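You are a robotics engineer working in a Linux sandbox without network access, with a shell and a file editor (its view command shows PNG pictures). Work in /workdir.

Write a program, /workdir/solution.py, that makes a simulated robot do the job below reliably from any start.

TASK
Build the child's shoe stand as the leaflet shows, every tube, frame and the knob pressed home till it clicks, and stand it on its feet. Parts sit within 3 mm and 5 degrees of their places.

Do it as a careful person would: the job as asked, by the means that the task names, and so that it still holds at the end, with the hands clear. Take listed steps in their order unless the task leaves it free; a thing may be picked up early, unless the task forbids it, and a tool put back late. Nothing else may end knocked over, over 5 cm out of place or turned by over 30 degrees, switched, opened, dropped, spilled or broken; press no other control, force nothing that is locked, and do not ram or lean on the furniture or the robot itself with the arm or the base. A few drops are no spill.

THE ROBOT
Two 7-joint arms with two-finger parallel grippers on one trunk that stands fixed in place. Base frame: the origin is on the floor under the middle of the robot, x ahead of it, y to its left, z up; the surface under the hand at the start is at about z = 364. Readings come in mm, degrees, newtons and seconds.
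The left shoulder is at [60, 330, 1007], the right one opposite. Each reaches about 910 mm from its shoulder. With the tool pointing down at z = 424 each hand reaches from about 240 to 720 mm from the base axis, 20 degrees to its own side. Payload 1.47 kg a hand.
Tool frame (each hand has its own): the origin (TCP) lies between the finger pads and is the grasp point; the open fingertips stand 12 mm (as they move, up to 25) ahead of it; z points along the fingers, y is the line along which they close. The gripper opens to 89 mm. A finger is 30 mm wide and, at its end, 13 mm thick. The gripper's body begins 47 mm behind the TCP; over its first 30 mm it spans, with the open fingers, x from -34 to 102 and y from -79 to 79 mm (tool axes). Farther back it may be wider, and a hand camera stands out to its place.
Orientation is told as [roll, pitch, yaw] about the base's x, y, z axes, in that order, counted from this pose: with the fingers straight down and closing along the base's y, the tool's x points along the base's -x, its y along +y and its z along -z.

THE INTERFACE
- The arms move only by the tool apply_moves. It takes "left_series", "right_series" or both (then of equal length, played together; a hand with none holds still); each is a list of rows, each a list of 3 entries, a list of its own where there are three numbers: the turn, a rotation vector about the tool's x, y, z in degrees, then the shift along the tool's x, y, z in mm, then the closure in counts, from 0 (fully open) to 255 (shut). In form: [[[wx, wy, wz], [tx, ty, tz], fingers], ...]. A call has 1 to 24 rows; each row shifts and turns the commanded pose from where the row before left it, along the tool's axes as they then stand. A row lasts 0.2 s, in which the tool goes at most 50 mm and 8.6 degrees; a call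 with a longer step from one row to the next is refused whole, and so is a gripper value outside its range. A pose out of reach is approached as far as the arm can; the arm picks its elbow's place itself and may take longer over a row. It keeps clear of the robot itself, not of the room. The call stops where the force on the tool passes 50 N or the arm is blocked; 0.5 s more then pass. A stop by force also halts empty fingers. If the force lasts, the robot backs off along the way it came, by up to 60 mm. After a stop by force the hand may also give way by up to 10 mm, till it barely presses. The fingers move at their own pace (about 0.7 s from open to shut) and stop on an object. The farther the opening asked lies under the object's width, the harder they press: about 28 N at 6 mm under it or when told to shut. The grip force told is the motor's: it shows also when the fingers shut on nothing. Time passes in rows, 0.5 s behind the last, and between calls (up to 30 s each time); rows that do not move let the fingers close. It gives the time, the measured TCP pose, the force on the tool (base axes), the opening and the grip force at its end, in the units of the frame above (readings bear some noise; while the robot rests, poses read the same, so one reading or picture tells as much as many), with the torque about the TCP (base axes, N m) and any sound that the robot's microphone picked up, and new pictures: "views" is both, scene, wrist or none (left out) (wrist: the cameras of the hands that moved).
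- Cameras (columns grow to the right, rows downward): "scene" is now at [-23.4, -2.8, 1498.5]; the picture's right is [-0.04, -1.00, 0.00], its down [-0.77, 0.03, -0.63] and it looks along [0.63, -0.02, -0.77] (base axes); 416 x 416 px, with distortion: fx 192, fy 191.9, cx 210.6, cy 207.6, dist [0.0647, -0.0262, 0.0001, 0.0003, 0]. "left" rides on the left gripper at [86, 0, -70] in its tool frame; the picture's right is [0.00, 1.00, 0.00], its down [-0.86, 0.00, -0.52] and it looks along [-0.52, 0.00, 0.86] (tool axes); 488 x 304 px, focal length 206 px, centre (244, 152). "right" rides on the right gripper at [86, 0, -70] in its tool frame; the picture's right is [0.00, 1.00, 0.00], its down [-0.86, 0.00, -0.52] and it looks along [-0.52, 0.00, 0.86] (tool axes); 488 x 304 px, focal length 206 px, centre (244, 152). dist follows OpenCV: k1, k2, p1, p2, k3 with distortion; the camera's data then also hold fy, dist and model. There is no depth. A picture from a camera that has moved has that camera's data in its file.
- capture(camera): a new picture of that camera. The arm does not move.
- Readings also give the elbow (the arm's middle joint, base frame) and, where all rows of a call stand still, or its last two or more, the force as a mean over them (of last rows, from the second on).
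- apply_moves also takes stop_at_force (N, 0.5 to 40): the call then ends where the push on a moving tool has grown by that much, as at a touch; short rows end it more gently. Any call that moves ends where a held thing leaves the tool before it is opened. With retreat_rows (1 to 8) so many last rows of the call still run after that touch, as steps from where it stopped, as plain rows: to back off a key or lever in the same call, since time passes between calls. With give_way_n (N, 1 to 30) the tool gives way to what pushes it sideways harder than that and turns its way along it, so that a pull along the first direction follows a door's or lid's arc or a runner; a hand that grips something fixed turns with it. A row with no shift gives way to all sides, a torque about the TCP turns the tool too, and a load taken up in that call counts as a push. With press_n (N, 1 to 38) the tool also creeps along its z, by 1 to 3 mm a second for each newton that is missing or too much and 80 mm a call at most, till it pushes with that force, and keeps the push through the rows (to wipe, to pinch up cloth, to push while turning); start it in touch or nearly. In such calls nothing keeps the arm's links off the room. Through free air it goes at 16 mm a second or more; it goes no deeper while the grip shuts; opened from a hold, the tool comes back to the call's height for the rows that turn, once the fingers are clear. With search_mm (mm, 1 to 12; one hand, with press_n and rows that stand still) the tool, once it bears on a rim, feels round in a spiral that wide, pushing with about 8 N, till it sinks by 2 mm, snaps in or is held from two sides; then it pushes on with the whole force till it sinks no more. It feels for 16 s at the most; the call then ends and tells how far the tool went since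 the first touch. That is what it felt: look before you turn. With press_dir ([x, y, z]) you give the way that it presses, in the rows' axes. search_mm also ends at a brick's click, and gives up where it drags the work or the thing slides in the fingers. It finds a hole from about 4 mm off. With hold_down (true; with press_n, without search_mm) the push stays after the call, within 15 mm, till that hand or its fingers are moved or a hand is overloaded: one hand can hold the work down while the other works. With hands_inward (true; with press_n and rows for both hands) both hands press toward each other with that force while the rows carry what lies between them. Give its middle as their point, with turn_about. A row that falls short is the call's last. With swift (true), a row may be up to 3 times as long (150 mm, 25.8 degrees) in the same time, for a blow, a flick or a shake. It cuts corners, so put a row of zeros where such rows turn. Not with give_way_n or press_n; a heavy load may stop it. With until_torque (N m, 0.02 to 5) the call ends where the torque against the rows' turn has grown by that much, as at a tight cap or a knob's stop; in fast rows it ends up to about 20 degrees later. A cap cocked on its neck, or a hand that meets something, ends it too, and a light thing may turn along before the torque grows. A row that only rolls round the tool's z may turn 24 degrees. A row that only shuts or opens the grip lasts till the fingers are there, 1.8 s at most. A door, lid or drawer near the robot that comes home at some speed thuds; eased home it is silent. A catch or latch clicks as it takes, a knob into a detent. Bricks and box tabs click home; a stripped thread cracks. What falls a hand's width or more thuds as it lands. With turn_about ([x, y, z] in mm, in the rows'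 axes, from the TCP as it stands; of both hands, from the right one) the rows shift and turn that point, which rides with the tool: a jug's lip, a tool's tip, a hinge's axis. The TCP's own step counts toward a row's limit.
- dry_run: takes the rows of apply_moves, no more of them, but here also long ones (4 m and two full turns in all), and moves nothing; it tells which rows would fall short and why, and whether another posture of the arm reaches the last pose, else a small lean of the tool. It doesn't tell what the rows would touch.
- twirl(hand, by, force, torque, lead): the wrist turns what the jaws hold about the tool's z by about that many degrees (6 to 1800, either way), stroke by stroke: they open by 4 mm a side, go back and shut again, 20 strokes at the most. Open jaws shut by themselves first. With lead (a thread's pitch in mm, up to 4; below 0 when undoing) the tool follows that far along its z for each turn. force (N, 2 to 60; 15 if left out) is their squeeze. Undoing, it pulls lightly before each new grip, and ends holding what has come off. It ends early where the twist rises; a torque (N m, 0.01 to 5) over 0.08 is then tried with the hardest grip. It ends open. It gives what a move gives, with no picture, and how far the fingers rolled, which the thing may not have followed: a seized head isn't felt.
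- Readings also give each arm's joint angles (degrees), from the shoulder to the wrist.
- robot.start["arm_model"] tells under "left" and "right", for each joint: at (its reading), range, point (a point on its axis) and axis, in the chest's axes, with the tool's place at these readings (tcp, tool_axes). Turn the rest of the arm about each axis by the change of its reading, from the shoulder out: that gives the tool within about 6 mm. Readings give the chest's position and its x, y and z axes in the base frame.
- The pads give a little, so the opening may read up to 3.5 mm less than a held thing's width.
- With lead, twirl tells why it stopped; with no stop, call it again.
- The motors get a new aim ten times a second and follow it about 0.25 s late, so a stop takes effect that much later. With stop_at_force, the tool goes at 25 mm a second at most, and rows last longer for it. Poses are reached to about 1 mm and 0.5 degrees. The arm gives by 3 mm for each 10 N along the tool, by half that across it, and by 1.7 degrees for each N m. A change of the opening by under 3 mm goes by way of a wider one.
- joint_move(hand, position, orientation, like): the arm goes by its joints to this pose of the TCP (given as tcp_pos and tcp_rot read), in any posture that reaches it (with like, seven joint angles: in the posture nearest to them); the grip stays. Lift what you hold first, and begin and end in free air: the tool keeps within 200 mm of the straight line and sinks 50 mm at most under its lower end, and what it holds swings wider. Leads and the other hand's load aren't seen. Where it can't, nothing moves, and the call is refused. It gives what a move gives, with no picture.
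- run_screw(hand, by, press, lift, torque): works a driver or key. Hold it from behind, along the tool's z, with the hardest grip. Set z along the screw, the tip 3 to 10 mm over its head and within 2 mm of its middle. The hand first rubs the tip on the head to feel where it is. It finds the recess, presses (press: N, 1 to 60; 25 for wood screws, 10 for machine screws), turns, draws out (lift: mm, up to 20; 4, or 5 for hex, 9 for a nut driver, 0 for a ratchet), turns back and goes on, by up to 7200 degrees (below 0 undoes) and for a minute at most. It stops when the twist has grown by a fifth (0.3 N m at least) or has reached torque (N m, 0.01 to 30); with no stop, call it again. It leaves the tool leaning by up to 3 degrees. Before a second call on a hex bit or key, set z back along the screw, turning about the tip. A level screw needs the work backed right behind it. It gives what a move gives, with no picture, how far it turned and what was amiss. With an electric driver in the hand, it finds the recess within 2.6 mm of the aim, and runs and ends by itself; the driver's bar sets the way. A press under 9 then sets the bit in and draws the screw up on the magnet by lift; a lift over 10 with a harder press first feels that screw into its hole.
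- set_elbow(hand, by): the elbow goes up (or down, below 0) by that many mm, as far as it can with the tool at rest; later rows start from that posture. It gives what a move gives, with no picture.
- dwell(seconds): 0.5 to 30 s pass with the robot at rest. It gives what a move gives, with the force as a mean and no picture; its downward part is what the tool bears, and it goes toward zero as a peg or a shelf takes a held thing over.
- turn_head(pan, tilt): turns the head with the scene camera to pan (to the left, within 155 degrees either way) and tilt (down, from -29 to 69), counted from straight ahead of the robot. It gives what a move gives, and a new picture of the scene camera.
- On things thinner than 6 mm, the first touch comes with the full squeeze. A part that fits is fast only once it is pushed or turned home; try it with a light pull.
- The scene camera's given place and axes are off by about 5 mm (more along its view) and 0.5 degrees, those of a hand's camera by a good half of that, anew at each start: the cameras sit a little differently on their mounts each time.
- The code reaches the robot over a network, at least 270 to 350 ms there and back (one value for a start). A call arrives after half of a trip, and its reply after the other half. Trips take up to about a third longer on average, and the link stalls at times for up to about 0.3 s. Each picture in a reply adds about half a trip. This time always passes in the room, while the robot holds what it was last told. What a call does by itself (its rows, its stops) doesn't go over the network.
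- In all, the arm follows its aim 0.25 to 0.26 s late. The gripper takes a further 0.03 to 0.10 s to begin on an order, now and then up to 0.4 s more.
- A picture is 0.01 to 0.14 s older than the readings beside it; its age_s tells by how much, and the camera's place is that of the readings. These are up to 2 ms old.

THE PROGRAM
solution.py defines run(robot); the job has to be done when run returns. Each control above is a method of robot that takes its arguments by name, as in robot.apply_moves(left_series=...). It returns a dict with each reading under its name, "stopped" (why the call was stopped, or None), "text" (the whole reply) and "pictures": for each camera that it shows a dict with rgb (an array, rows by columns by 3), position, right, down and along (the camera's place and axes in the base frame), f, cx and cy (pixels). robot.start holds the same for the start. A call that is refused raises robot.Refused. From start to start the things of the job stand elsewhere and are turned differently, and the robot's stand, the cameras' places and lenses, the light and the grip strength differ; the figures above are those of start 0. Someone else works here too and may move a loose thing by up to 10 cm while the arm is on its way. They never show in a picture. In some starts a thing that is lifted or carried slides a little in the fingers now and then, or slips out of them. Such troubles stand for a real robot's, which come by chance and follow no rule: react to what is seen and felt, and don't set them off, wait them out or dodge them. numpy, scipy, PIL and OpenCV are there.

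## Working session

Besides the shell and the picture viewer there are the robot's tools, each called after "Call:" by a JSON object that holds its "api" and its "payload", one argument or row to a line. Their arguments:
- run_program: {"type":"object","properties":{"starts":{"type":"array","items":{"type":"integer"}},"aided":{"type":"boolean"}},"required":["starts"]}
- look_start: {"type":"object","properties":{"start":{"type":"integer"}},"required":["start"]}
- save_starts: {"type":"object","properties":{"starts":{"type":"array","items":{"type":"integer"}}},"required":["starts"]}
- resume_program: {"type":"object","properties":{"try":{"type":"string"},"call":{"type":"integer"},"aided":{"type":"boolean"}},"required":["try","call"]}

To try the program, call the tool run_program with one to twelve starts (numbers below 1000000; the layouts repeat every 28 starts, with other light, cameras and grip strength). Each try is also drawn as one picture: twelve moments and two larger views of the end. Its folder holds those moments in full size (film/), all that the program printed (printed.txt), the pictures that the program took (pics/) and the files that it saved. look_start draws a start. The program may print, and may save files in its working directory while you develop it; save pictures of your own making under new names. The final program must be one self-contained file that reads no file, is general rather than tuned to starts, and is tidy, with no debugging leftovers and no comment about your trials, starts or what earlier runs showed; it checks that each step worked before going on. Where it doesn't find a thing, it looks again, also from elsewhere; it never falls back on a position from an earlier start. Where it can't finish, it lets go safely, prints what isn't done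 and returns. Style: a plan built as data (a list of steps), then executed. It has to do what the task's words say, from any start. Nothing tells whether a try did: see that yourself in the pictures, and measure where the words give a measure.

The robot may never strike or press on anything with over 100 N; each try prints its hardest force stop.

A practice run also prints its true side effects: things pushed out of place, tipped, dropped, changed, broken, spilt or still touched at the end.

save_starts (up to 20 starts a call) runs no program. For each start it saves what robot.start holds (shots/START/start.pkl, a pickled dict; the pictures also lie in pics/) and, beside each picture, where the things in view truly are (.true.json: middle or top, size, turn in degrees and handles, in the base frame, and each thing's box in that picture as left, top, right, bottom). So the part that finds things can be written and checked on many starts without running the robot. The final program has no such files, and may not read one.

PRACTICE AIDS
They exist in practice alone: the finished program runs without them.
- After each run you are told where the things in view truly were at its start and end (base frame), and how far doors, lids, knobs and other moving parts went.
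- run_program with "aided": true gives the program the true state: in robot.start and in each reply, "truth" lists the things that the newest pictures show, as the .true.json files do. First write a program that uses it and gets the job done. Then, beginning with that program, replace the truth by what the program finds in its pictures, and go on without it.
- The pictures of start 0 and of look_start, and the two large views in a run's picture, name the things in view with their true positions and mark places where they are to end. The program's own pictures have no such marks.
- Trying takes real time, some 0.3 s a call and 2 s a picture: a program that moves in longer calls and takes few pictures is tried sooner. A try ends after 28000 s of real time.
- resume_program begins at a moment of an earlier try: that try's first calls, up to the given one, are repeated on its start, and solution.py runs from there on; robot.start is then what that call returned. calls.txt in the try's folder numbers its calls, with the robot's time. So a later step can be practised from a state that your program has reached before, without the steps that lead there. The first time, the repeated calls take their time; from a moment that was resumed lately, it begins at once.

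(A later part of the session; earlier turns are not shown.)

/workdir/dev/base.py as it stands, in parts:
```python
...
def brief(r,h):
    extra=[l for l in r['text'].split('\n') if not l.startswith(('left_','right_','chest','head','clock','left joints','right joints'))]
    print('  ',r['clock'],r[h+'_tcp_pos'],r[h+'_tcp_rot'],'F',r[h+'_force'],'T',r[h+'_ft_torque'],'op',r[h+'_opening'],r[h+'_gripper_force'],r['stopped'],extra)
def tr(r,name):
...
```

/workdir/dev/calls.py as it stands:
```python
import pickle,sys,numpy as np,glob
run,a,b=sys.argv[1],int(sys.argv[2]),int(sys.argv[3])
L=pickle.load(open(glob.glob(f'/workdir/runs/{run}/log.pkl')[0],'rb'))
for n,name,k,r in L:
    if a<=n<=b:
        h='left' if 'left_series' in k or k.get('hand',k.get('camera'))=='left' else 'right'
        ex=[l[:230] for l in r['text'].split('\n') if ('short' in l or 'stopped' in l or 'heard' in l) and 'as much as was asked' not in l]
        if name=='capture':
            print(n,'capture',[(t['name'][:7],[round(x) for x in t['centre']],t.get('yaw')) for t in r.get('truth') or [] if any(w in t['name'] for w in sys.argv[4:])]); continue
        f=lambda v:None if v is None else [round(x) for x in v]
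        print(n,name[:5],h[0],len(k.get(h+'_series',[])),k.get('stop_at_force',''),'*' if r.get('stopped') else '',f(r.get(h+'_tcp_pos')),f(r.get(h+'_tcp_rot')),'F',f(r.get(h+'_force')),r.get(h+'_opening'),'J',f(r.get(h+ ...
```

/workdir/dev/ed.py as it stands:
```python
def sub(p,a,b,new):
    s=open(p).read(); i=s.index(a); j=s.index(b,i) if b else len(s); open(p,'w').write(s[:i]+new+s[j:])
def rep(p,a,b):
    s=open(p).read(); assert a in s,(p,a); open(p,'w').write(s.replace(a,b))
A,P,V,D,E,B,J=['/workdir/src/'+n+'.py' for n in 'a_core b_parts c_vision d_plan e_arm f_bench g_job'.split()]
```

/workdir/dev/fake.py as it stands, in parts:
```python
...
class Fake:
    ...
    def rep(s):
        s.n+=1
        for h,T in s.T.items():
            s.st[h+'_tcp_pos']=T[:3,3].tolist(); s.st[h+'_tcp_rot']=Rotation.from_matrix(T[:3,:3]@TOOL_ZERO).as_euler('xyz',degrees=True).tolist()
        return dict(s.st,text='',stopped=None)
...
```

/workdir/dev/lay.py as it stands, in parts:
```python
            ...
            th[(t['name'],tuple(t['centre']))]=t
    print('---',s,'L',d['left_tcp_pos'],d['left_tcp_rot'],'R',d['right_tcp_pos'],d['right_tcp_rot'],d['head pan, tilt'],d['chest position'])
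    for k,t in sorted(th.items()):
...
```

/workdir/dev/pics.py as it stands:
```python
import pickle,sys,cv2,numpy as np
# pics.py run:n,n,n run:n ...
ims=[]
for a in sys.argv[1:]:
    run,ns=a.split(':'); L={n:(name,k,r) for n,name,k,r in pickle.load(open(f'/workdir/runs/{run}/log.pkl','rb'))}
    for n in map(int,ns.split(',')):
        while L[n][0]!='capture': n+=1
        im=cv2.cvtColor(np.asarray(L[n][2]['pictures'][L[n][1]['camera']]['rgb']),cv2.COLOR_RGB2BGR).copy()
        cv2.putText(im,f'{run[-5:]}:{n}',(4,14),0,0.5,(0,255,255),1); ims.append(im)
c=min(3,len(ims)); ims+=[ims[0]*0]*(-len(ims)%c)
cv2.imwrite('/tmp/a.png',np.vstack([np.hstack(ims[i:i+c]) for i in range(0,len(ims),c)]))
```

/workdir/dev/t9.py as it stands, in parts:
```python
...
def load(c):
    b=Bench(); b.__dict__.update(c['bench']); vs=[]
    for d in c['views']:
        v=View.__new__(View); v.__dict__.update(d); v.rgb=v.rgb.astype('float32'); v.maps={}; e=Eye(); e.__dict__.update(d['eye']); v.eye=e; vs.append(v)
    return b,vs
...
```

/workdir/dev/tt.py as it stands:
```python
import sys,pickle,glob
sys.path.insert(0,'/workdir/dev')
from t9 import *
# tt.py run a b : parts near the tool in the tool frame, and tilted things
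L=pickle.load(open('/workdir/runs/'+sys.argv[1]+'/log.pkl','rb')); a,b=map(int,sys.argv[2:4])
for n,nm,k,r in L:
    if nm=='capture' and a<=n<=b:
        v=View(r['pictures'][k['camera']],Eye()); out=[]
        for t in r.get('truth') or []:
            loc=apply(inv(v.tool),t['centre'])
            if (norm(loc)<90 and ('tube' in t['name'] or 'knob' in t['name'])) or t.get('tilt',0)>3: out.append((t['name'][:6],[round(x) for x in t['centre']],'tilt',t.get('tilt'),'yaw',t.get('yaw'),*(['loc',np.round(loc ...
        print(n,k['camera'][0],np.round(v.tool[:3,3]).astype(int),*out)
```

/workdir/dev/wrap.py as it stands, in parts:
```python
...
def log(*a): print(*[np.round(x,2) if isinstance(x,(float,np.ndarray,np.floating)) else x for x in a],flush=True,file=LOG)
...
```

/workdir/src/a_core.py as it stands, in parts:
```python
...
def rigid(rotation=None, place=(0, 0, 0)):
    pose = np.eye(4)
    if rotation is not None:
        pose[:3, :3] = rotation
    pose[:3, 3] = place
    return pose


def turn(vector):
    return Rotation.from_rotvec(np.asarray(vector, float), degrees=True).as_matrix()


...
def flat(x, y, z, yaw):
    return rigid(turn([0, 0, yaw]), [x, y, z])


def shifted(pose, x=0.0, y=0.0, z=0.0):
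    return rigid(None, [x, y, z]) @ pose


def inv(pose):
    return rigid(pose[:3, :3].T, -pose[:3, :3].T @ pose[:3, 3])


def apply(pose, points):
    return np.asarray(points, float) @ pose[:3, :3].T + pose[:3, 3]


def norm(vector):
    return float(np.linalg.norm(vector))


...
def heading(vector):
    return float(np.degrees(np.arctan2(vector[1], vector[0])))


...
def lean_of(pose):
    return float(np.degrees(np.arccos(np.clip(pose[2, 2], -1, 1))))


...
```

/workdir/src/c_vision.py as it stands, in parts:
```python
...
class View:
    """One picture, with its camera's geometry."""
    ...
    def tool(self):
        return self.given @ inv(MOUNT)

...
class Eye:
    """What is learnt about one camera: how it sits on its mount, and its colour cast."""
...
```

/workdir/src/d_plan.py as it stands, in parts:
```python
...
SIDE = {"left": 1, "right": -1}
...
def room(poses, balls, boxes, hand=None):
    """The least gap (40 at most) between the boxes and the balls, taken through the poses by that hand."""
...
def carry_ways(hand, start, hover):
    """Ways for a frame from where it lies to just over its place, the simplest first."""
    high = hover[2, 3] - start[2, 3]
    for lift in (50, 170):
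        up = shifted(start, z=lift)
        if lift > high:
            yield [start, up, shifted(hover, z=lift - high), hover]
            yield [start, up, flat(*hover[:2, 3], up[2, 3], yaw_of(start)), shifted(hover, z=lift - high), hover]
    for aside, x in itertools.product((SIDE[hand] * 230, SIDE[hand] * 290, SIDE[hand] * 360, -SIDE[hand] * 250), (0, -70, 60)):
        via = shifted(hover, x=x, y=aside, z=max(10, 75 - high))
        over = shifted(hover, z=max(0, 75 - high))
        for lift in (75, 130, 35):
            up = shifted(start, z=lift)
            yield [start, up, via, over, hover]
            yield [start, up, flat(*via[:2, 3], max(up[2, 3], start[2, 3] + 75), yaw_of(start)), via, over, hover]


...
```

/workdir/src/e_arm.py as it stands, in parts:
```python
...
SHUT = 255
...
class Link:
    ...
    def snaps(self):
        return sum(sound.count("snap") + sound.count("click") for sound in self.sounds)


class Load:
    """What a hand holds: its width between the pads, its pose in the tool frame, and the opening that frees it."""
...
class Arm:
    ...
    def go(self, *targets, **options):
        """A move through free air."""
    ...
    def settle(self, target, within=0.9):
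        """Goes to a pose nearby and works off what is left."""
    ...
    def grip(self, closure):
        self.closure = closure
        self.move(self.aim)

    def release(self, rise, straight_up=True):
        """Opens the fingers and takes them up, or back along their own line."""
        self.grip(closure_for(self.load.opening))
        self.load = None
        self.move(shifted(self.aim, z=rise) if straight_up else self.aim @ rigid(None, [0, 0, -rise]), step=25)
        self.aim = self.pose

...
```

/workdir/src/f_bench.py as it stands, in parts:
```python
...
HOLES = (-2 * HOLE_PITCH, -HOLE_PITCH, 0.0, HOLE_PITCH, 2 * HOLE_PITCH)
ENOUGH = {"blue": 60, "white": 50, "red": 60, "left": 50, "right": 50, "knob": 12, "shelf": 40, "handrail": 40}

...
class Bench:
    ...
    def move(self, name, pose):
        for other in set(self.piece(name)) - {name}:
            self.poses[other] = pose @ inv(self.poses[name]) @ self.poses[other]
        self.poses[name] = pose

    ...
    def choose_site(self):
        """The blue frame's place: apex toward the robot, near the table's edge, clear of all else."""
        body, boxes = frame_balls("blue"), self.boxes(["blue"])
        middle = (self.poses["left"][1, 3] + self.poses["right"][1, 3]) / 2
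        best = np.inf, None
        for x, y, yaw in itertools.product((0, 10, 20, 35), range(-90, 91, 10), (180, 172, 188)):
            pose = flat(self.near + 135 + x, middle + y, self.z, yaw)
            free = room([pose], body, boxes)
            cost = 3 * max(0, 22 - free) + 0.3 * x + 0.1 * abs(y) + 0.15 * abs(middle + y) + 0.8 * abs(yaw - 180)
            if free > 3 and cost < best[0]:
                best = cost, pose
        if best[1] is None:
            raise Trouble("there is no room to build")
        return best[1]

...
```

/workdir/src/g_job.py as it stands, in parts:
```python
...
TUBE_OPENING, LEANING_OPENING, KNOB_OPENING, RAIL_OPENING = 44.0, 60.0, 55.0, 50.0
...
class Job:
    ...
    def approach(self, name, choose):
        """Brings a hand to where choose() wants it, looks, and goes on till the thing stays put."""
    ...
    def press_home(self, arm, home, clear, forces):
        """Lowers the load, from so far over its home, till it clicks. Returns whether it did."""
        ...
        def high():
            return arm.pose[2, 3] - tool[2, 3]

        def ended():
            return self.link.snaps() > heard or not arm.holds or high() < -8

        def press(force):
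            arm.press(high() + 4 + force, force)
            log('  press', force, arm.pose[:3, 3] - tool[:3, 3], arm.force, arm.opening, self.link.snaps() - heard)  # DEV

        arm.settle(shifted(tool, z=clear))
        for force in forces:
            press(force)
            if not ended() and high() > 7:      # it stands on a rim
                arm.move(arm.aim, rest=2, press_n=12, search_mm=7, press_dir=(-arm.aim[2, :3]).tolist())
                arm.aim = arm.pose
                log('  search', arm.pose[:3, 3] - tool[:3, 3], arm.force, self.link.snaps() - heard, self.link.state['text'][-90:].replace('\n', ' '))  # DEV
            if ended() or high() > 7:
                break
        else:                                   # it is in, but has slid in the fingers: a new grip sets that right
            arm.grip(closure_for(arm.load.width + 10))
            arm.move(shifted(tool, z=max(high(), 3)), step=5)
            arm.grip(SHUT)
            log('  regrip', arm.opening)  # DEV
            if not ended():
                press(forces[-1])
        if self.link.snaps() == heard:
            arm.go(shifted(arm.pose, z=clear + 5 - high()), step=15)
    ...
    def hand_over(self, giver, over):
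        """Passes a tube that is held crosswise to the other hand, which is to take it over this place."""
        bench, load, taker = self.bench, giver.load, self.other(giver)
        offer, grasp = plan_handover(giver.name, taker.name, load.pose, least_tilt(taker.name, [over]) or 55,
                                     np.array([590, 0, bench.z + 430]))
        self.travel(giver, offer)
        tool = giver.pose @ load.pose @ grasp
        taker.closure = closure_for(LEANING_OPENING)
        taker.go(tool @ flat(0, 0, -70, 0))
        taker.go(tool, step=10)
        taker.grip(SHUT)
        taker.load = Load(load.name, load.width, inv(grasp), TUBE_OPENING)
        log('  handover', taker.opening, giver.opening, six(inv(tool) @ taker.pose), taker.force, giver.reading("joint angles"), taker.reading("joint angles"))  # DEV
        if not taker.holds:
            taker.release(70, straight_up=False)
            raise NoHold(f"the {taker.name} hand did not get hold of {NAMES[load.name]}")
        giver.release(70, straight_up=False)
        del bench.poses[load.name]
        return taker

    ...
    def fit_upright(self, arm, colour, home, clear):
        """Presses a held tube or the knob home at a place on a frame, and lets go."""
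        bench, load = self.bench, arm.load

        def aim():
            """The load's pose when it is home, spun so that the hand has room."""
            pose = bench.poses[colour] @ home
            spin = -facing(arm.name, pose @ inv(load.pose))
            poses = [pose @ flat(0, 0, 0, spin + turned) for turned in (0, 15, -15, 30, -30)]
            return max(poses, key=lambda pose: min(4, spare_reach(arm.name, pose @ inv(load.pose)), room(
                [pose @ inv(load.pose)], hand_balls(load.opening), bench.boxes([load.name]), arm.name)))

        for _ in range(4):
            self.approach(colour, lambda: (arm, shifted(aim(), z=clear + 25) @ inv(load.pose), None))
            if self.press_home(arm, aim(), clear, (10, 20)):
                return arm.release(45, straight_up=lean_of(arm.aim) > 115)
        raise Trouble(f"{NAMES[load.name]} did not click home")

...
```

View /tmp/a.png

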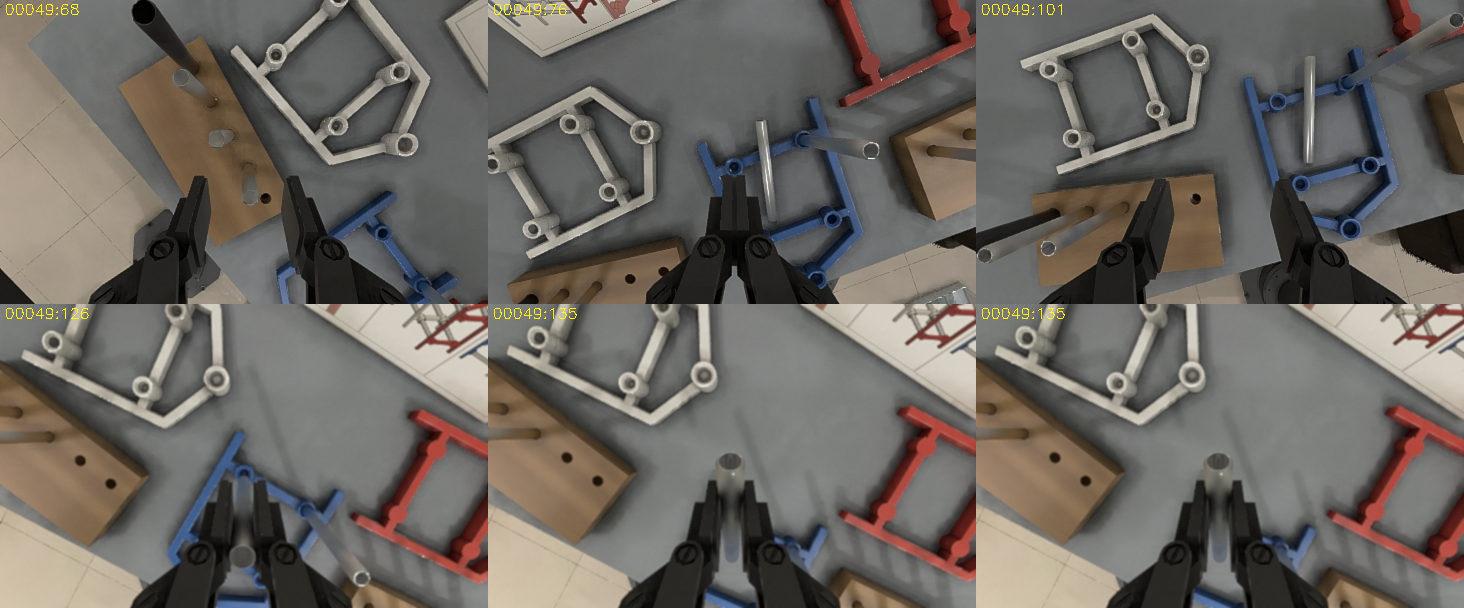

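```bash
cd /workdir && python - <<'E'
import pickle,glob,sys,re,collections
sys.path.insert(0,'/workdir/dev')
from t9 import *
L=pickle.load(open('runs/023_start700049/log.pkl','rb'))
for n,nm,k,r in L:
    if n==131: print(k); print(r['text'][:900])
C=collections.Counter()
for d in sorted(glob.glob('runs/0[12]*')):
    try: L=pickle.load(open(d+'/log.pkl','rb'))
    except Exception: continue
    prev=None
    for i,(n,nm,k,r) in enumerate(L):
        if 'search_mm' in k:
            h='left' if 'left_series' in k else 'right'
            t=[l for l in r['text'].split('\n') if not re.match(r'(left_|right_|clock|chest|head )',l)]
            print(d[5:],n,r[h+'_opening'],round(r['clock']-L[i-1][3]['clock'],1),np.round(np.subtract(r[h+'_tcp_pos'],L[i-1][3][h+'_tcp_pos']),0),' | '.join(t).replace('the commanded pose is now the measured one','').replace('stopped in row','')[:150])
E
```

```text
{'right_series': [[[0.0, 0.0, 0.0], [0.0, 0.0, 0.0], 255], [[0.0, 0.0, 0.0], [0.0, 0.0, 0.0], 255], [[0.0, 0.0, 0.0], [0.0, 0.0, 0.0], 255]], 'press_n': 12, 'search_mm': 7, 'press_dir': [-0.42577929156507266, -1.3877787807814457e-17, 0.9048270524660196]}
clock: 277.8
left_tcp_pos: [467.8, 479.8, 1100.8]
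left_tcp_rot: [-0.1, 20.0, -160.2]
left_force: [0.0, 0.3, -0.2]
left_mean force: [0.03, 0.03, -0.03]
left_ft_torque: [0.01, 0.0, 0.0]
left_opening: 28.5
left_gripper_force: 0.1
left_joint angles: [-24.1, -24.2, 3.3, 125.2, 1.8, 59.1, -1.8]
left_elbow: [-2.9, 298.6, 1295.2]
right_tcp_pos: [722.2, 58.5, 880.3]
right_tcp_rot: [0.6, 25.1, -149.6]
right_force: [0.4, -1.4, 8.6]
right_mean force: [0.56, -0.08, 7.78]
right_ft_torque: [-0.14, 0.09, 0.03]
right_opening: 13.0
right_gripper_force: 27.8
right_joint angles: [34.1, 48.9, -5.6, 68.7, 5.3, 37.6, -2.4]
right_elbow: [271.2, -194.4, 1159.5]
right joints allow a turn about the tool's z of: [200.0, -200.0]
the right tool went since the first touch: [-5.3, 3.2, -1.4]
chest position: [-0.0, 0.3, 1007.0]
chest axes: [[1.0, 0.0, 0.0002], [0.0, 1.0, 0.0], [-0.0002, 0.0, 1.0]]
head pan, tilt: [-3.6,
011_start213 66 13.0 17.4 [ 0.  6. -1.] left joints allow a turn about the tool's z of: [200.0, -190.0] | the left tool went since the first touch: [0.9, 6.2, -1.0]
011_start213 89 12.8 17.5 [ 0.  6. -1.] left joints allow a turn about the tool's z of: [190.0, -180.0] | the left tool went since the first touch: [0.4, 5.6, -0.7]
011_start213 112 12.7 17.5 [ 5. -0. -2.] left joints allow a turn about the tool's z of: [200.0, -190.0] | the left tool went since the first touch: [5.8, 0.1, -1.9]
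018_start401 124 12.0 5.4 [  0.   4. -12.] left joints allow a turn about the tool's z of: [140.0, -260.0] | the left tool went since the first touch: [0.8, 4.3, -12.0] | heard: snap |  3 (left
019_start50028 268 26.8 11.1 [ -4.   3. -11.] right joints allow a turn about the tool's z of: [180.0, -180.0] | the right tool went since the first touch: [-3.1, 3.7, -10.6] |  3 (right hand): it
019_start50028 277 26.8 6.7 [ -5.   0. -11.] right joints allow a turn about the tool's z of: [180.0, -180.0] | the right tool went since the first touch: [-4.9, -0.1, -10.6] |  3 (right hand): i
019_start50028 286 26.8 7.7 [ -4.   1. -11.] right joints allow a turn about the tool's z of: [180.0, -180.0] | the right tool went since the first touch: [-4.0, 1.1, -10.7] |  3 (right hand): it
019_start50028 294 26.8 5.0 [ -2.   2. -11.] right joints allow a turn about the tool's z of: [180.0, -180.0] | the right tool went since the first touch: [-1.2, 1.8, -10.4] |  3 (right hand): it
019_start50028 305 26.8 11.5 [ -4.   4. -11.] right joints allow a turn about the tool's z of: [170.0, -180.0] | the right tool went since the first touch: [-3.8, 3.2, -10.7] |  3 (right hand): it
019_start50028 314 26.8 5.7 [  3.   0. -11.] right joints allow a turn about the tool's z of: [170.0, -180.0] | the right tool went since the first touch: [2.9, 0.3, -10.7] |  3 (right hand): it 
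019_start50028 322 26.8 5.0 [  0.   1. -11.] right joints allow a turn about the tool's z of: [170.0, -180.0] | the right tool went since the first touch: [0.6, 1.1, -10.7] |  3 (right hand): it 
019_start50028 331 26.8 7.8 [ -5.   3. -11.] right joints allow a turn about the tool's z of: [170.0, -180.0] | the right tool went since the first touch: [-4.6, 3.6, -10.8] |  3 (right hand): it
019_start50028 341 26.8 5.1 [ -2.   3. -11.] right joints allow a turn about the tool's z of: [170.0, -180.0] | the right tool went since the first touch: [-1.0, 2.6, -10.6] |  3 (right hand): it
019_start50028 350 26.8 7.6 [ -5.   3. -11.] right joints allow a turn about the tool's z of: [170.0, -180.0] | the right tool went since the first touch: [-5.3, 2.5, -10.8] |  3 (right hand): it
019_start50028 357 26.8 8.0 [ -2.   3. -11.] right joints allow a turn about the tool's z of: [170.0, -170.0] | the right tool went since the first touch: [-2.4, 3.5, -10.7] |  3 (right hand): it
019_start50028 366 26.8 8.2 [ -2.   4. -11.] right joints allow a turn about the tool's z of: [170.0, -170.0] | the right tool went since the first touch: [-1.5, 3.9, -11.0] |  3 (right hand): it
019_start50028 377 26.8 10.5 [ -6.   2. -10.] right joints allow a turn about the tool's z of: [170.0, -170.0] | the right tool went since the first touch: [-5.5, 2.0, -10.7] |  3 (right hand): it
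019_start50028 386 26.8 17.4 [ 8. -6. -5.] right joints allow a turn about the tool's z of: [170.0, -170.0] | the right tool went since the first touch: [7.9, -5.7, -4.9]
019_start50028 395 26.8 12.3 [ -4.  -4. -11.] right joints allow a turn about the tool's z of: [170.0, -170.0] | the right tool went since the first touch: [-3.7, -4.3, -10.6] |  3 (right hand): i
019_start50028 404 26.8 13.1 [ -2.   5. -11.] right joints allow a turn about the tool's z of: [170.0, -170.0] | the right tool went since the first touch: [-1.8, 4.3, -10.6] |  3 (right hand): it
020_start50022 278 12.8 9.0 [  0.   4. -12.] left joints allow a turn about the tool's z of: [270.0, -270.0] | the left tool went since the first touch: [0.5, 3.2, -12.1] | heard: snap | hardest 
021_start50021 274 12.6 2.7 [ -1.  -0. -12.] right joints allow a turn about the tool's z of: [210.0, -210.0] | the right tool went since the first touch: [0.6, 0.5, -0.8] | heard: snap |  3 (rig
022_start50020 196 12.2 4.6 [ 2.  1. -1.] right joints allow a turn about the tool's z of: [200.0, -190.0] | the right tool went since the first touch: [2.5, 1.3, -0.3] | heard: snap |  3 (rig
022_start50026 236 12.6 14.1 [  5.  -2. -12.] left joints allow a turn about the tool's z of: [190.0, -190.0] | the left tool went since the first touch: [4.7, -1.7, -12.3] |  3 (left hand): it sa
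022_start50037 274 26.8 11.0 [ -4.  -4. -11.] right joints allow a turn about the tool's z of: [210.0, -180.0] | the right tool went since the first touch: [-3.4, -4.1, -10.5] |  3 (right hand): i
022_start50037 323 26.7 4.5 [-2. -2. -9.] right joints allow a turn about the tool's z of: [200.0, -190.0] | the right tool went since the first touch: [-1.1, -1.4, -8.4] |  3 (right hand): it
022_start50037 435 27.2 3.2 [-0.  0. -9.] right joints allow a turn about the tool's z of: [150.0, -190.0] | the right tool went since the first touch: [-0.8, 0.2, -8.6] |  3 (right hand): it 
022_start50037 448 27.4 18.0 [-0.  8. -9.] right joints allow a turn about the tool's z of: [150.0, -190.0] | the right tool went since the first touch: [-0.4, 7.6, -0.2]
023_start700044 95 12.8 12.9 [  2.   7. -12.] left joints allow a turn about the tool's z of: [210.0, -210.0] | the left tool went since the first touch: [1.6, 6.4, -11.8] | heard: snap |  3 (left
023_start700049 131 13.0 17.4 [-5.  4. -2.] right joints allow a turn about the tool's z of: [200.0, -200.0] | the right tool went since the first touch: [-5.3, 3.2, -1.4]
023_start700050 444 12.7 8.4 [ -0.  -0. -28.] right joints allow a turn about the tool's z of: [190.0, -190.0] | the right tool went since the first touch: [-0.3, -0.3, -27.5] |  3 (right hand): i
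```

```bash
cd /workdir && cat > dev/held.py <<'E'
import pickle,glob,sys,re
sys.path.insert(0,'/workdir/dev')
from t9 import *
N=[]
for d in sorted(glob.glob('/workdir/runs/'+sys.argv[1])):
    try: L=pickle.load(open(d+'/log.pkl','rb'))
    except Exception: continue
    ho=[l for l in open(d+'/log.txt') if 'handover' in l]; fresh={}; op={}
    for i,(n,nm,k,r) in enumerate(L):
        for h in SIDE:
            if h+'_opening' in r:
                o=r[h+'_opening']
                if 11<o<19.5 and op.get(h,99)>25:
                    oth=r[('left' if h=='right' else 'right')+'_opening']; fresh[h]='HO '+ho.pop(0).split('[')[1][:18] if 11<oth<19.5 and ho else 'n'
                op[h]=o
        if nm=='capture' and fresh.get(k['camera']) and 11<op[k['camera']]<19.5:
            v=View(r['pictures'][k['camera']],Eye()); T=v.tool
            c=[t for t in r.get('truth') or [] if 'tube' in t['name'] and norm(T[:3,3]-[0,0,56]-t['centre'])<25]
            if c and T[2,3]>890:
                t=c[0]; e=apply(inv(flat(*(T[:3,3]-[0,0,56]),heading(T[:3,1])+90)),t['centre'])
                if fresh[k['camera']]!='n' or t['tilt']>1 or abs(e).max()>4.5: print(d[14:],n,t['name'][:5],np.round(e,1),'tilt',t['tilt'],'tool',round(180-lean_of(T)),fresh[k['camera']])
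                if fresh[k['camera']]=='n': N.append([*e,t['tilt']])
            fresh[k['camera']]=None
N=np.array(N); print(len(N),N.mean(0),N.std(0))
E
python dev/held.py '02*'
```

```text
020_start50022 271 shelf [21.4  0.4 11.5] tilt 1 tool 90 n
020_start50023 119 shelf [17.8  1.  -0.4] tilt 179 tool 90 n
020_start50024 132 shelf [18.9  0.7  1.5] tilt 180 tool 90 n
020_start50027 118 shelf [19.6 -0.4 -0.7] tilt 0 tool 90 n
020_start50030 109 shelf [-3.6 -0.6  1.2] tilt 3 tool 22 n
020_start50030 127 shelf [-6.9 -0.4 -0.5] tilt 5 tool 20 n
020_start50030 141 shelf [-7.3 -1.  -1.7] tilt 6 tool 19 n
020_start50030 173 shelf [-5.2  1.2  0.4] tilt 5 tool 25 n
020_start50030 191 shelf [-7.9 -0.8  0.8] tilt 8 tool 17 n
020_start50030 214 handr [-5.8 -0.2 -0.5] tilt 5 tool 20 n
020_start50031 59 shelf [ 2.8 -0.4  1.7] tilt 4 tool 39 n
020_start50031 77 shelf [ 5.4 -0.8  2. ] tilt 5 tool 30 n
020_start50031 95 shelf [ 5.4 -0.7  0.5] tilt 7 tool 32 n
020_start50031 113 shelf [-5.7  0.2 -0.5] tilt 4 tool 21 n
020_start50031 128 handr [ 5.3 -0.4  0.9] tilt 7 tool 32 n
021_start50020 113 shelf [1.2 0.5 0.7] tilt 180 tool 25 HO -0.61 -0.08 -1.11 
021_start50020 200 shelf [-2.   0.6  0.5] tilt 180 tool 25 HO  3.06  0.38 -0.36 
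021_start50021 128 shelf [-0.1  0.7 -1.2] tilt 0 tool 25 HO  1.1  -1.04 -2.88 
021_start50021 269 shelf [1.7 1.2 1.1] tilt 1 tool 25 HO -1.21  1.59 -2.05 
021_start50022 118 shelf [-3.2  0.1  1.3] tilt 0 tool 25 HO -0.01  1.14  0.78 
021_start50022 184 shelf [ 0.6 -0.5  2.8] tilt 0 tool 25 HO -0.74  1.21 -0.21 
021_start50025 128 shelf [-0.1  1.5  0.3] tilt 0 tool 55 HO -0.53  0.89  0.49 
021_start50026 114 shelf [0.3 0.2 3. ] tilt 180 tool 25 HO -0.29  0.27  0.97 
021_start50026 199 shelf [ 1.4 -0.3  2.6] tilt 1 tool 25 HO -0.86  0.05  1.79 
021_start50029 109 shelf [ 0.6 -1.   0.4] tilt 0 tool 26 HO -0.07 -0.43  0.86 
021_start50029 175 shelf [ 1.2 -1.3  1.3] tilt 0 tool 25 HO -0.79  2.53 -0.55 
021_start50035 90 shelf [-16.6   3.5  -8.8] tilt 2 tool 25 n
021_start50035 156 shelf [-3.8 -0.8  1.5] tilt 180 tool 30 HO  0.89 -1.44  1.31 
021_start50036 127 shelf [ 0.4 -0.6 -0.8] tilt 0 tool 25 HO -0.51 -0.03 -0.21 
021_start50037 132 shelf [ 1.4 -0.7  2.4] tilt 0 tool 25 HO -2.05 -0.86  0.86 
022_start50022 264 shelf [-1.4 -0.9 -0.1] tilt 180 tool 26 HO  1.21 -0.8  -0.64 
022_start50024 341 shelf [0.6 0.3 1.1] tilt 0 tool 25 HO -0.55  0.91 -0.   
022_start50026 231 shelf [ 0.6  0.6 -1.7] tilt 1 tool 25 HO 1.18 0.64 0.29 0.2
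023_start700041 75 shelf [ 4.5 -1.   1.9] tilt 0 tool 25 n
023_start700049 126 shelf [-3.5  1.4  4.2] tilt 0 tool 25 HO  0.27  0.34  2.44 
023_start700050 440 shelf [20.4  1.2 11.8] tilt 14 tool 25 n
023_start700050 597 shelf [-5.3  1.3 -0.7] tilt 5 tool 25 n
023_start700050 627 shelf [3.4 1.6 0. ] tilt 3 tool 25 n
023_start700051 274 shelf [-1.4 -1.4  1.5] tilt 179 tool 25 HO  0.25 -1.75 -0.85 
255 [ 0.13465251  0.04745666 -0.19135737  1.84313725] [ 3.46030768  0.84527139  1.72766376 15.86409505]
```

```bash
cd /workdir && python dev/calls.py 023_start700050 115 128 handrail | cut -c1-200; python dev/tt.py 023_start700050 115 300 | awk '{k=$0; sub(/^[^(]*/,"",k); if(k!=p)print; p=k}' | cut -c1-220 | head -20; awk '/^== 9/{on=1} /^== 13/{on=0} on' runs/023_start700050/log.txt | grep -v "press 10\|see white" | cut -c1-130 | head -40; python dev/pics.py 023_start700050:124,130,138,148,151,154
```

```text
115 apply l 2   [608, 46, 917] [0, 25, 152] F [-1, 0, 0] 44.3 J [-25, 29, 57, 111, -44, 33, 29]
116 dry_r l 3   None None F None None J None
117 apply l 11   [667, 372, 924] [0, 25, 171] F [0, 0, 0] 44.3 J [-60, 28, 60, 113, -33, 30, 8]
118 capture [('handrai', [667, 371, 815], -99.0), ('handrai', [694, -376, 815], -82.0)]
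119 apply l 11 4  [666, 370, 875] [0, 25, 171] F [0, 0, 0] 44.3 J [-55, 31, 52, 116, -39, 24, 12]
120 apply l 1   [666, 370, 875] [0, 25, 171] F [0, 0, 0] 18.2 J [-55, 31, 52, 116, -39, 24, 12]
121 apply l 4   [666, 371, 924] [0, 25, 171] F [0, 0, -1] 18.2 J [-61, 28, 60, 114, -33, 30, 8]
122 dry_r l 3   None None F None None J None
123 apply l 12   [534, -4, 926] [0, 25, 145] F [-1, 0, 0] 0.1 J [-27, 22, 65, 120, -38, 30, 27]
124 capture [('handrai', [260, -55, 142], -65.0), ('handrai', [694, -376, 815], -82.0)]
125 apply l 1   [534, -3, 926] [0, 25, 145] F [1, 0, 0] 43.8 J [-27, 21, 64, 120, -39, 29, 28] heard: thud
126 apply l 3   [534, -3, 985] [0, 25, 145] F [0, 1, -1] 43.8 J [-37, 17, 76, 117, -30, 37, 21]
127 apply l 13   [466, 476, 1101] [0, 20, -160] F [0, 0, 0] 43.8 J [-126, 48, 131, 122, -45, 77, 35]
128 joint l 0   [468, 479, 1101] [0, 20, -160] F [0, -1, 1] 43.8 J [-21, -24, 1, 125, 0, 59, 0]
124 l [536  -3 925] ('handra', [260, -55, 142], 'tilt', 12, 'yaw', -65.0)
131 l [668 368 921] ('handra', [965, -1305, 9], 'tilt', 90, 'yaw', -65.0)
291 r [ 724   42 1071] ('handra', [965, -1305, 9], 'tilt', 90, 'yaw', -65.0) ('shelf ', [668, -213, 826], 'tilt', 21, 'yaw', -96.0) ('shelf ', [675, -241, 815], 'tilt', 5, 'yaw', -82.0)
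298 r [ 670 -191  924] ('handra', [965, -1305, 9], 'tilt', 90, 'yaw', -65.0) ('shelf ', [668, -213, 826], 'tilt', 21, 'yaw', -96.0, 'loc', [-74, 6, 68]) ('shelf ', [675, -241, 815], 'tilt', 5, 'yaw', -82.0, 'loc', [-99, 
== 9 press the other lower shelf tube into the white frame call 429 t 800.0 931
   see right 103 1.0 [-0.81 -0.13 -0.  ]
  took shelf 14.9 [-0.11  3.6  -0.09  0.2   0.   -0.22]
   # 444 STOP stopped in row 3 (right hand): it sank and bears again, or is held from two sides; the commanded pose is now the mea
  search [ -1.76   0.92 -17.8 ] [-0.5  0.2  0.4] 0 ank and bears again, or is held from two sides; the commanded pose is now the m
TROUBLE 462 a shelf tube did not click home
  recover shelf 12.7 [ 724.38  -54.25 1046.5  -179.7   -25.     22.8 ]
TROUBLE 490 a shelf tube did not click home
  recover shelf 12.7 [ 721.11  -50.17 1047.98 -179.9   -24.9    22.3 ]
  press 20 [  0.1    1.31 -17.98] [ 0.3  0.1 12.7] 12.7 0
TROUBLE 519 a shelf tube did not click home
  recover shelf 12.7 [ 725.01  -50.11 1045.72  179.7   -25.1    22.8 ]
TROUBLE 548 a shelf tube did not click home
  recover shelf 12.7 [ 724.99  -54.41 1047.47  179.9   -24.9    22.6 ]
  press 20 [ -0.04  -0.36 -19.35] [ 0.3 -0.3 11.4] 12.7 0
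TROUBLE 579 a shelf tube did not click home
  recover shelf 12.7 [ 720.3   -52.84 1047.05 -179.9   -25.     22.5 ]
GAVE UP a shelf tube did not click home
== 10 press an upper shelf tube into the white frame call 586 t 1097.5 1308
   see right 125 0.93 [ -0.16 -12.71 -18.99]
   see right 142 0.99 [ 0.25 -0.06 -0.1 ]
  took shelf 12.4 [-0.2   0.71 -1.71  0.07 -0.1   0.06]
   # 601 ['heard: snap']
== 11 press the other upper shelf tube into the white frame call 603 t 1125.3 1330
   see right 162 1.0 [0.33 0.02 0.04]
  took shelf 12.6 [-4.58  1.46  1.44  0.44  0.1  -0.08]
DROP shelf call 612 row 1 of 11
TROUBLE 613 a shelf tube slipped from the fingers
  recover shelf 0.0 [ 605.89  -55.05 1065.16 -179.5   -25.2    26.6 ]
   see right 166 1.0 [0.1  0.37 0.1 ]
  took shelf 12.7 [-1.77  0.6  -0.72 -0.    0.    0.01]
   # 631 ['heard: snap']
== 12 press a handrail tube into the white frame call 633 t 1176.0 1368
   see right 176 1.0 [ 0.43 -1.24 -0.01]
  took handrail 17.9 [-0.42  1.82 -0.86  0.2   0.1  -0.  ]
   # 648 ['heard: snap']
```

View /tmp/a.png

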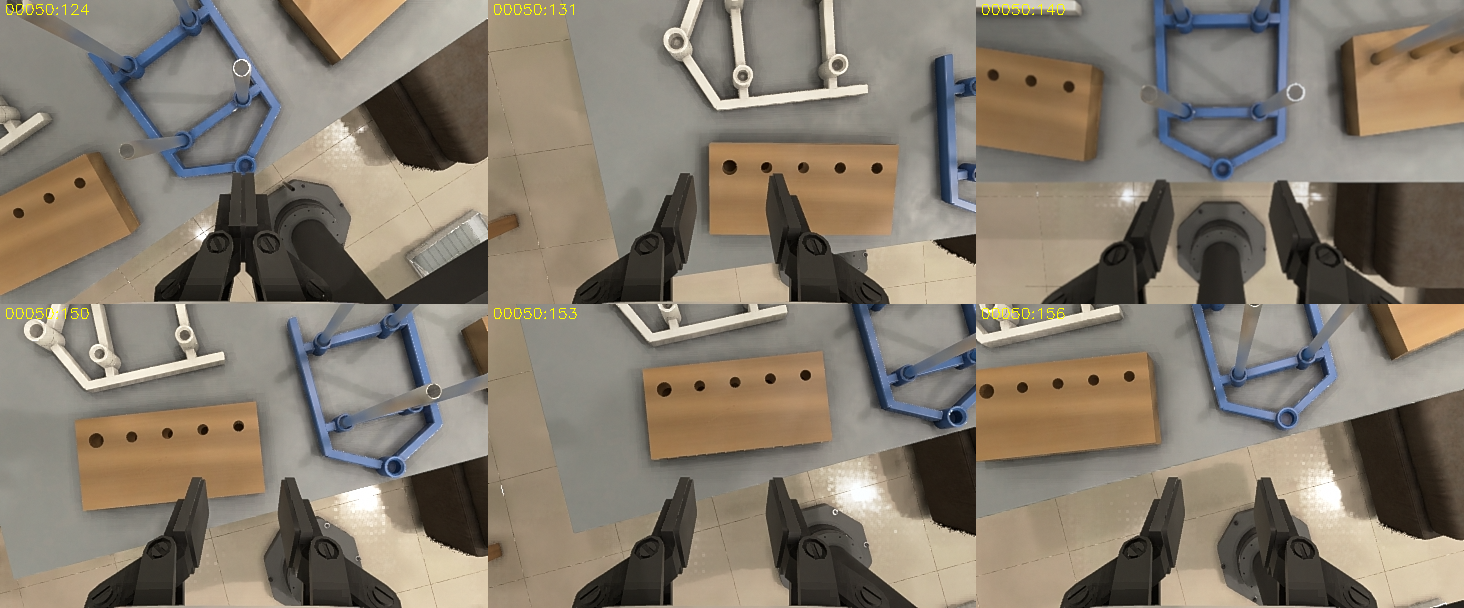

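```bash
cd /workdir && for r in runs/019* runs/021* runs/022* runs/023*; do awk '/^==/{on=($0~/press the (white|red) frame/)} on && /  press /' $r/log.txt; done | sed 's/[][]/ /g' | awk '{print $2, ($NF>0?"snap":"no"), int($5+100.5)-100}' | sort -k1,1n -k2,2 -k3,3n | uniq -c | awk '{printf "%s:%s@%s x%s; ", $2,$3,$4,$1}'; echo; for r in runs/019* runs/021* runs/022_start5002* runs/022_start5003[2-6] runs/023_start70004[1-7] runs/023_start70005[127]; do awk '/^==/{on=($0~/tube/)} on && /  press /' $r/log.txt; done | sed 's/[][]/ /g' | awk '{print $2, ($NF>0?"snap":"no"), int($5+100.5)-100}' | sort -k1,1n -k2,2 -k3,3n | uniq -c | awk '{printf "%s:%s@%s x%s; ", $2,$3,$4,$1}'; echo; grep -h "} [0-9]" runs/023*/log.txt runs/022*/log.txt | sed 's/.*}//' | sort | uniq -c; ls dev
```

```text
5:no@-1 x1; 5:no@0 x2; 5:no@2 x1; 5:snap@-4 x1; 5:snap@-3 x1; 5:snap@-2 x4; 5:snap@-1 x23; 5:snap@0 x27; 5:snap@1 x1; 10:no@0 x2; 10:snap@-2 x2; 18:no@-1 x1; 18:no@0 x1; 18:snap@-3 x1; 
10:no@2 x1; 10:no@11 x2; 10:no@13 x1; 10:no@22 x1; 10:snap@-3 x3; 10:snap@-2 x3; 10:snap@-1 x31; 10:snap@0 x171; 10:snap@1 x94; 10:snap@2 x18; 10:snap@3 x3; 10:snap@20 x1; 10:snap@25 x1; 20:no@-22 x1; 20:no@1 x2; 20:snap@-4 x1; 
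      1  508.0 940.0 (-536.0, 548.0) (-200.0, 256.0)
      1  508.0 940.0 (-540.0, 548.0) (-188.0, 308.0)
      1  508.0 952.0 (-488.0, 596.0) (-164.0, 280.0)
      1  508.0 956.0 (-538.0, 550.0) (-210.0, 238.0)
      1  508.0 960.0 (-542.0, 550.0) (-194.0, 262.0)
      1  512.0 916.0 (-540.0, 548.0) (-136.0, 332.0)
      1  512.0 916.0 (-544.0, 548.0) (-144.0, 340.0)
      1  512.0 940.0 (-536.0, 548.0) (-200.0, 248.0)
      1  512.0 940.0 (-542.0, 550.0) (-298.0, 154.0)
      1  512.0 944.0 (-534.0, 550.0) (-126.0, 354.0)
      1  512.0 944.0 (-534.0, 550.0) (-186.0, 270.0)
      1  512.0 944.0 (-536.0, 548.0) (-120.0, 352.0)
      1  512.0 944.0 (-544.0, 548.0) (-256.0, 204.0)
      1  512.0 952.0 (-390.0, 598.0) (-162.0, 290.0)
      1  512.0 952.0 (-640.0, 452.0) (-320.0, 140.0)
      1  512.0 956.0 (-536.0, 548.0) (-216.0, 232.0)
      1  512.0 956.0 (-540.0, 552.0) (-208.0, 244.0)
      1  512.0 956.0 (-542.0, 550.0) (-210.0, 238.0)
      1  512.0 956.0 (-542.0, 550.0) (-210.0, 242.0)
      1  512.0 960.0 (-520.0, 448.0) (-324.0, 136.0)
      1  512.0 960.0 (-536.0, 548.0) (-196.0, 252.0)
      1  512.0 960.0 (-544.0, 548.0) (-192.0, 248.0)
      1  512.0 968.0 (-632.0, 448.0) (-372.0, 88.0)
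      1  560.0 1008.0 (-442.0, 650.0) (-106.0, 342.0)
a.png
b.png
ba.py
base.py
c.png
calls.py
drop.py
ed.py
fake.py
fell.py
geo.py
held.py
ik.py
inj.py
inj_body.py
joints.py
jseq.py
lay.py
lib.py
lint.py
m.png
mk.py
old
pics.py
replay.py
show.py
story.sh
sum.sh
sv.pkl
t1.py
t10.py
t2.py
t3.py
t4.py
t5.py
t6.py
t7.py
t8.py
t9.py
tt.py
var.py
wrap.py
x1.py
x2.py
```

```bash
cd /workdir && cp -r src bak/src_023 && python - <<'E'
import sys; sys.path.insert(0,'dev')
from ed import *
sub(J,'''        arm.settle(shifted(tool, z=clear))
''','''        else:                                   # it is in''','''        def finds_socket():
            stopped = arm.move(arm.aim, rest=2, press_n=12, search_mm=7, press_dir=(-arm.aim[2, :3]).tolist())
            arm.aim = arm.pose
            log('  search', arm.pose[:3, 3] - tool[:3, 3], arm.force, self.link.snaps() - heard, str(stopped)[29:60])  # DEV
            return "sank" in (stopped or "") and high() < 8

        arm.settle(shifted(tool, z=clear))
        for force in forces:
            press(force)
            on_rim = not ended() and high() > 4 and not finds_socket()
            if on_rim or ended():
                break
''')
rep(J,'''        for _ in range(4):
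            self.approach(colour, lambda: (arm, shifted(aim(), z=clear + 25) @ inv(load.pose), None))
            if self.press_home(arm, aim(), clear, (10, 20)):
                return arm.release(45, straight_up=lean_of(arm.aim) > 115)
        raise''','''        as_taken = load.pose
        for swivel in (0, 0, 3, -3, 6, -6, 9, -9):      # it may have turned between the pads
            load.pose = rigid(turn([0, swivel, 0])) @ as_taken
            self.approach(colour, lambda: (arm, shifted(aim(), z=clear + 25) @ inv(load.pose), None))
            if self.press_home(arm, aim(), clear, (10, 20)):
                return arm.release(45, straight_up=lean_of(arm.aim) > 115)
        load.pose = as_taken
        raise''')
rep(J,'''        taker.go(tool, step=10)
        taker.grip(SHUT)
        taker.load = Load(load.name, load.width, inv(grasp), TUBE_OPENING)
''','''        taker.go(tool, step=10)
        taker.settle(tool)
        taker.grip(SHUT)
        off = (inv(taker.pose) @ giver.pose @ load.pose @ grasp)[:3, 3] * [1, 0, 1]
        taker.load = Load(load.name, load.width, shifted(inv(grasp), *off), TUBE_OPENING)
''')
rep(B,'''        """The blue frame's place: apex toward the robot, near the table's edge, clear of all else."""''',
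 '''        """The blue frame's place: apex toward the robot, as far from the edge as is handy, clear of all else."""''')
rep(B,'''        for x, y, yaw in itertools.product((0, 10, 20, 35), range(-90, 91, 10), (180, 172, 188)):
            pose = flat(self.near + 135 + x, middle + y, self.z, yaw)
            free = room([pose], body, boxes)
            cost = 3 * max(0, 22 - free) + 0.3 * x + 0.1 * abs(y) + 0.15 * abs(middle + y) + 0.8 * abs(yaw - 180)
''','''        for x, y, yaw in itertools.product(self.near + np.arange(135, 216, 10), range(-90, 91, 10), (180, 172, 188)):
            pose = flat(x, middle + y, self.z, yaw)
            free = room([pose], body, boxes)
            cost = 3 * max(0, 22 - free) + 0.4 * abs(x - HANDY_X) + 0.1 * abs(y) + 0.15 * abs(middle + y) + 0.8 * abs(yaw - 180)
''')
rep(B,'ENOUGH = {','HANDY_X = 705.0      # up to here both hands reach all of the stand as it lies\nENOUGH = {')
rep(D,'(0, -70, 60)):','(40, -20, -80)):')
E
sed -n 1,60p dev/fake.py | cut -c1-200; cat dev/lay.py | head -20
```

```text
# kinematic stand-in that replays the survey pictures of an earlier run
from lib import *
class Fake:
    class Refused(Exception): pass
    def __init__(s,run):
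        L=pickle.load(open(f'/workdir/runs/{run}/log.pkl','rb')); s.n=0
        s.pics=[r['pictures'] for n,name,k,r in L if name in('capture','turn_head')]
        s.start=dict(L[1][3]); s.st=dict(s.start)
        s.T={h:rigid(Rotation.from_euler('xyz',s.st[h+'_tcp_rot'],degrees=True).as_matrix()@TOOL_ZERO,s.st[h+'_tcp_pos']) for h in SIDE}
    def rep(s):
        s.n+=1
        for h,T in s.T.items():
            s.st[h+'_tcp_pos']=T[:3,3].tolist(); s.st[h+'_tcp_rot']=Rotation.from_matrix(T[:3,:3]@TOOL_ZERO).as_euler('xyz',degrees=True).tolist()
        return dict(s.st,text='',stopped=None)
    def joint_move(s,hand,position,orientation,like):
        s.T[hand]=rigid(Rotation.from_euler('xyz',orientation,degrees=True).as_matrix()@TOOL_ZERO,position); return s.rep()
    def apply_moves(s,**k):
        for h in SIDE:
            for w,t,c in k.get(h+'_series',[]): s.T[h]=s.T[h]@rigid(turn(w),t)
        return s.rep()
    def capture(s,camera): return dict(text='',stopped=None,pictures=s.pics.pop(0))
    def turn_head(s,pan,tilt): return dict(s.rep(),pictures=s.pics.pop(0))
if __name__=='__main__':
    t=time.time(); job=Job(Fake(sys.argv[1])); job.survey(); print(time.time()-t, job.link.robot.n)
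    b=job.bench; t=time.time(); site=b.choose_site(); print(six(site),time.time()-t)
    t=time.time(); print(job.plan_frame('blue',site)[0][0],time.time()-t)
    b.poses['blue']=site; b.built=['blue']; e=b.standing_place(); print(six(e))
    for p in raising_way(site,e)[::3]: print(six(p@flat(FOOT,0,0,0)))
import pickle,json,glob,numpy as np,cv2
ims=[]
for s in range(28):
    d=pickle.load(open(f'shots/{s}/start.pkl','rb'))
    th={}
    for c in ('scene','left','right'):
        for t in json.load(open(f'shots/{s}/pics/000_{c}.true.json'))['things']:
            th[(t['name'],tuple(t['centre']))]=t
    print('---',s,'L',d['left_tcp_pos'],d['left_tcp_rot'],'R',d['right_tcp_pos'],d['right_tcp_rot'],d['head pan, tilt'],d['chest position'])
    for k,t in sorted(th.items()):
        if 'shelf' in t['name']: continue
        print('    ',t['name'],t['centre'],t['size'],t['yaw'],t['tilt'])
    ims.append(d['pictures']['scene']['rgb'][90:290,90:330])
m=np.vstack([np.hstack(ims[i*7:i*7+7]) for i in range(4)])
cv2.imwrite('dev/m.png',m[...,::-1])
```

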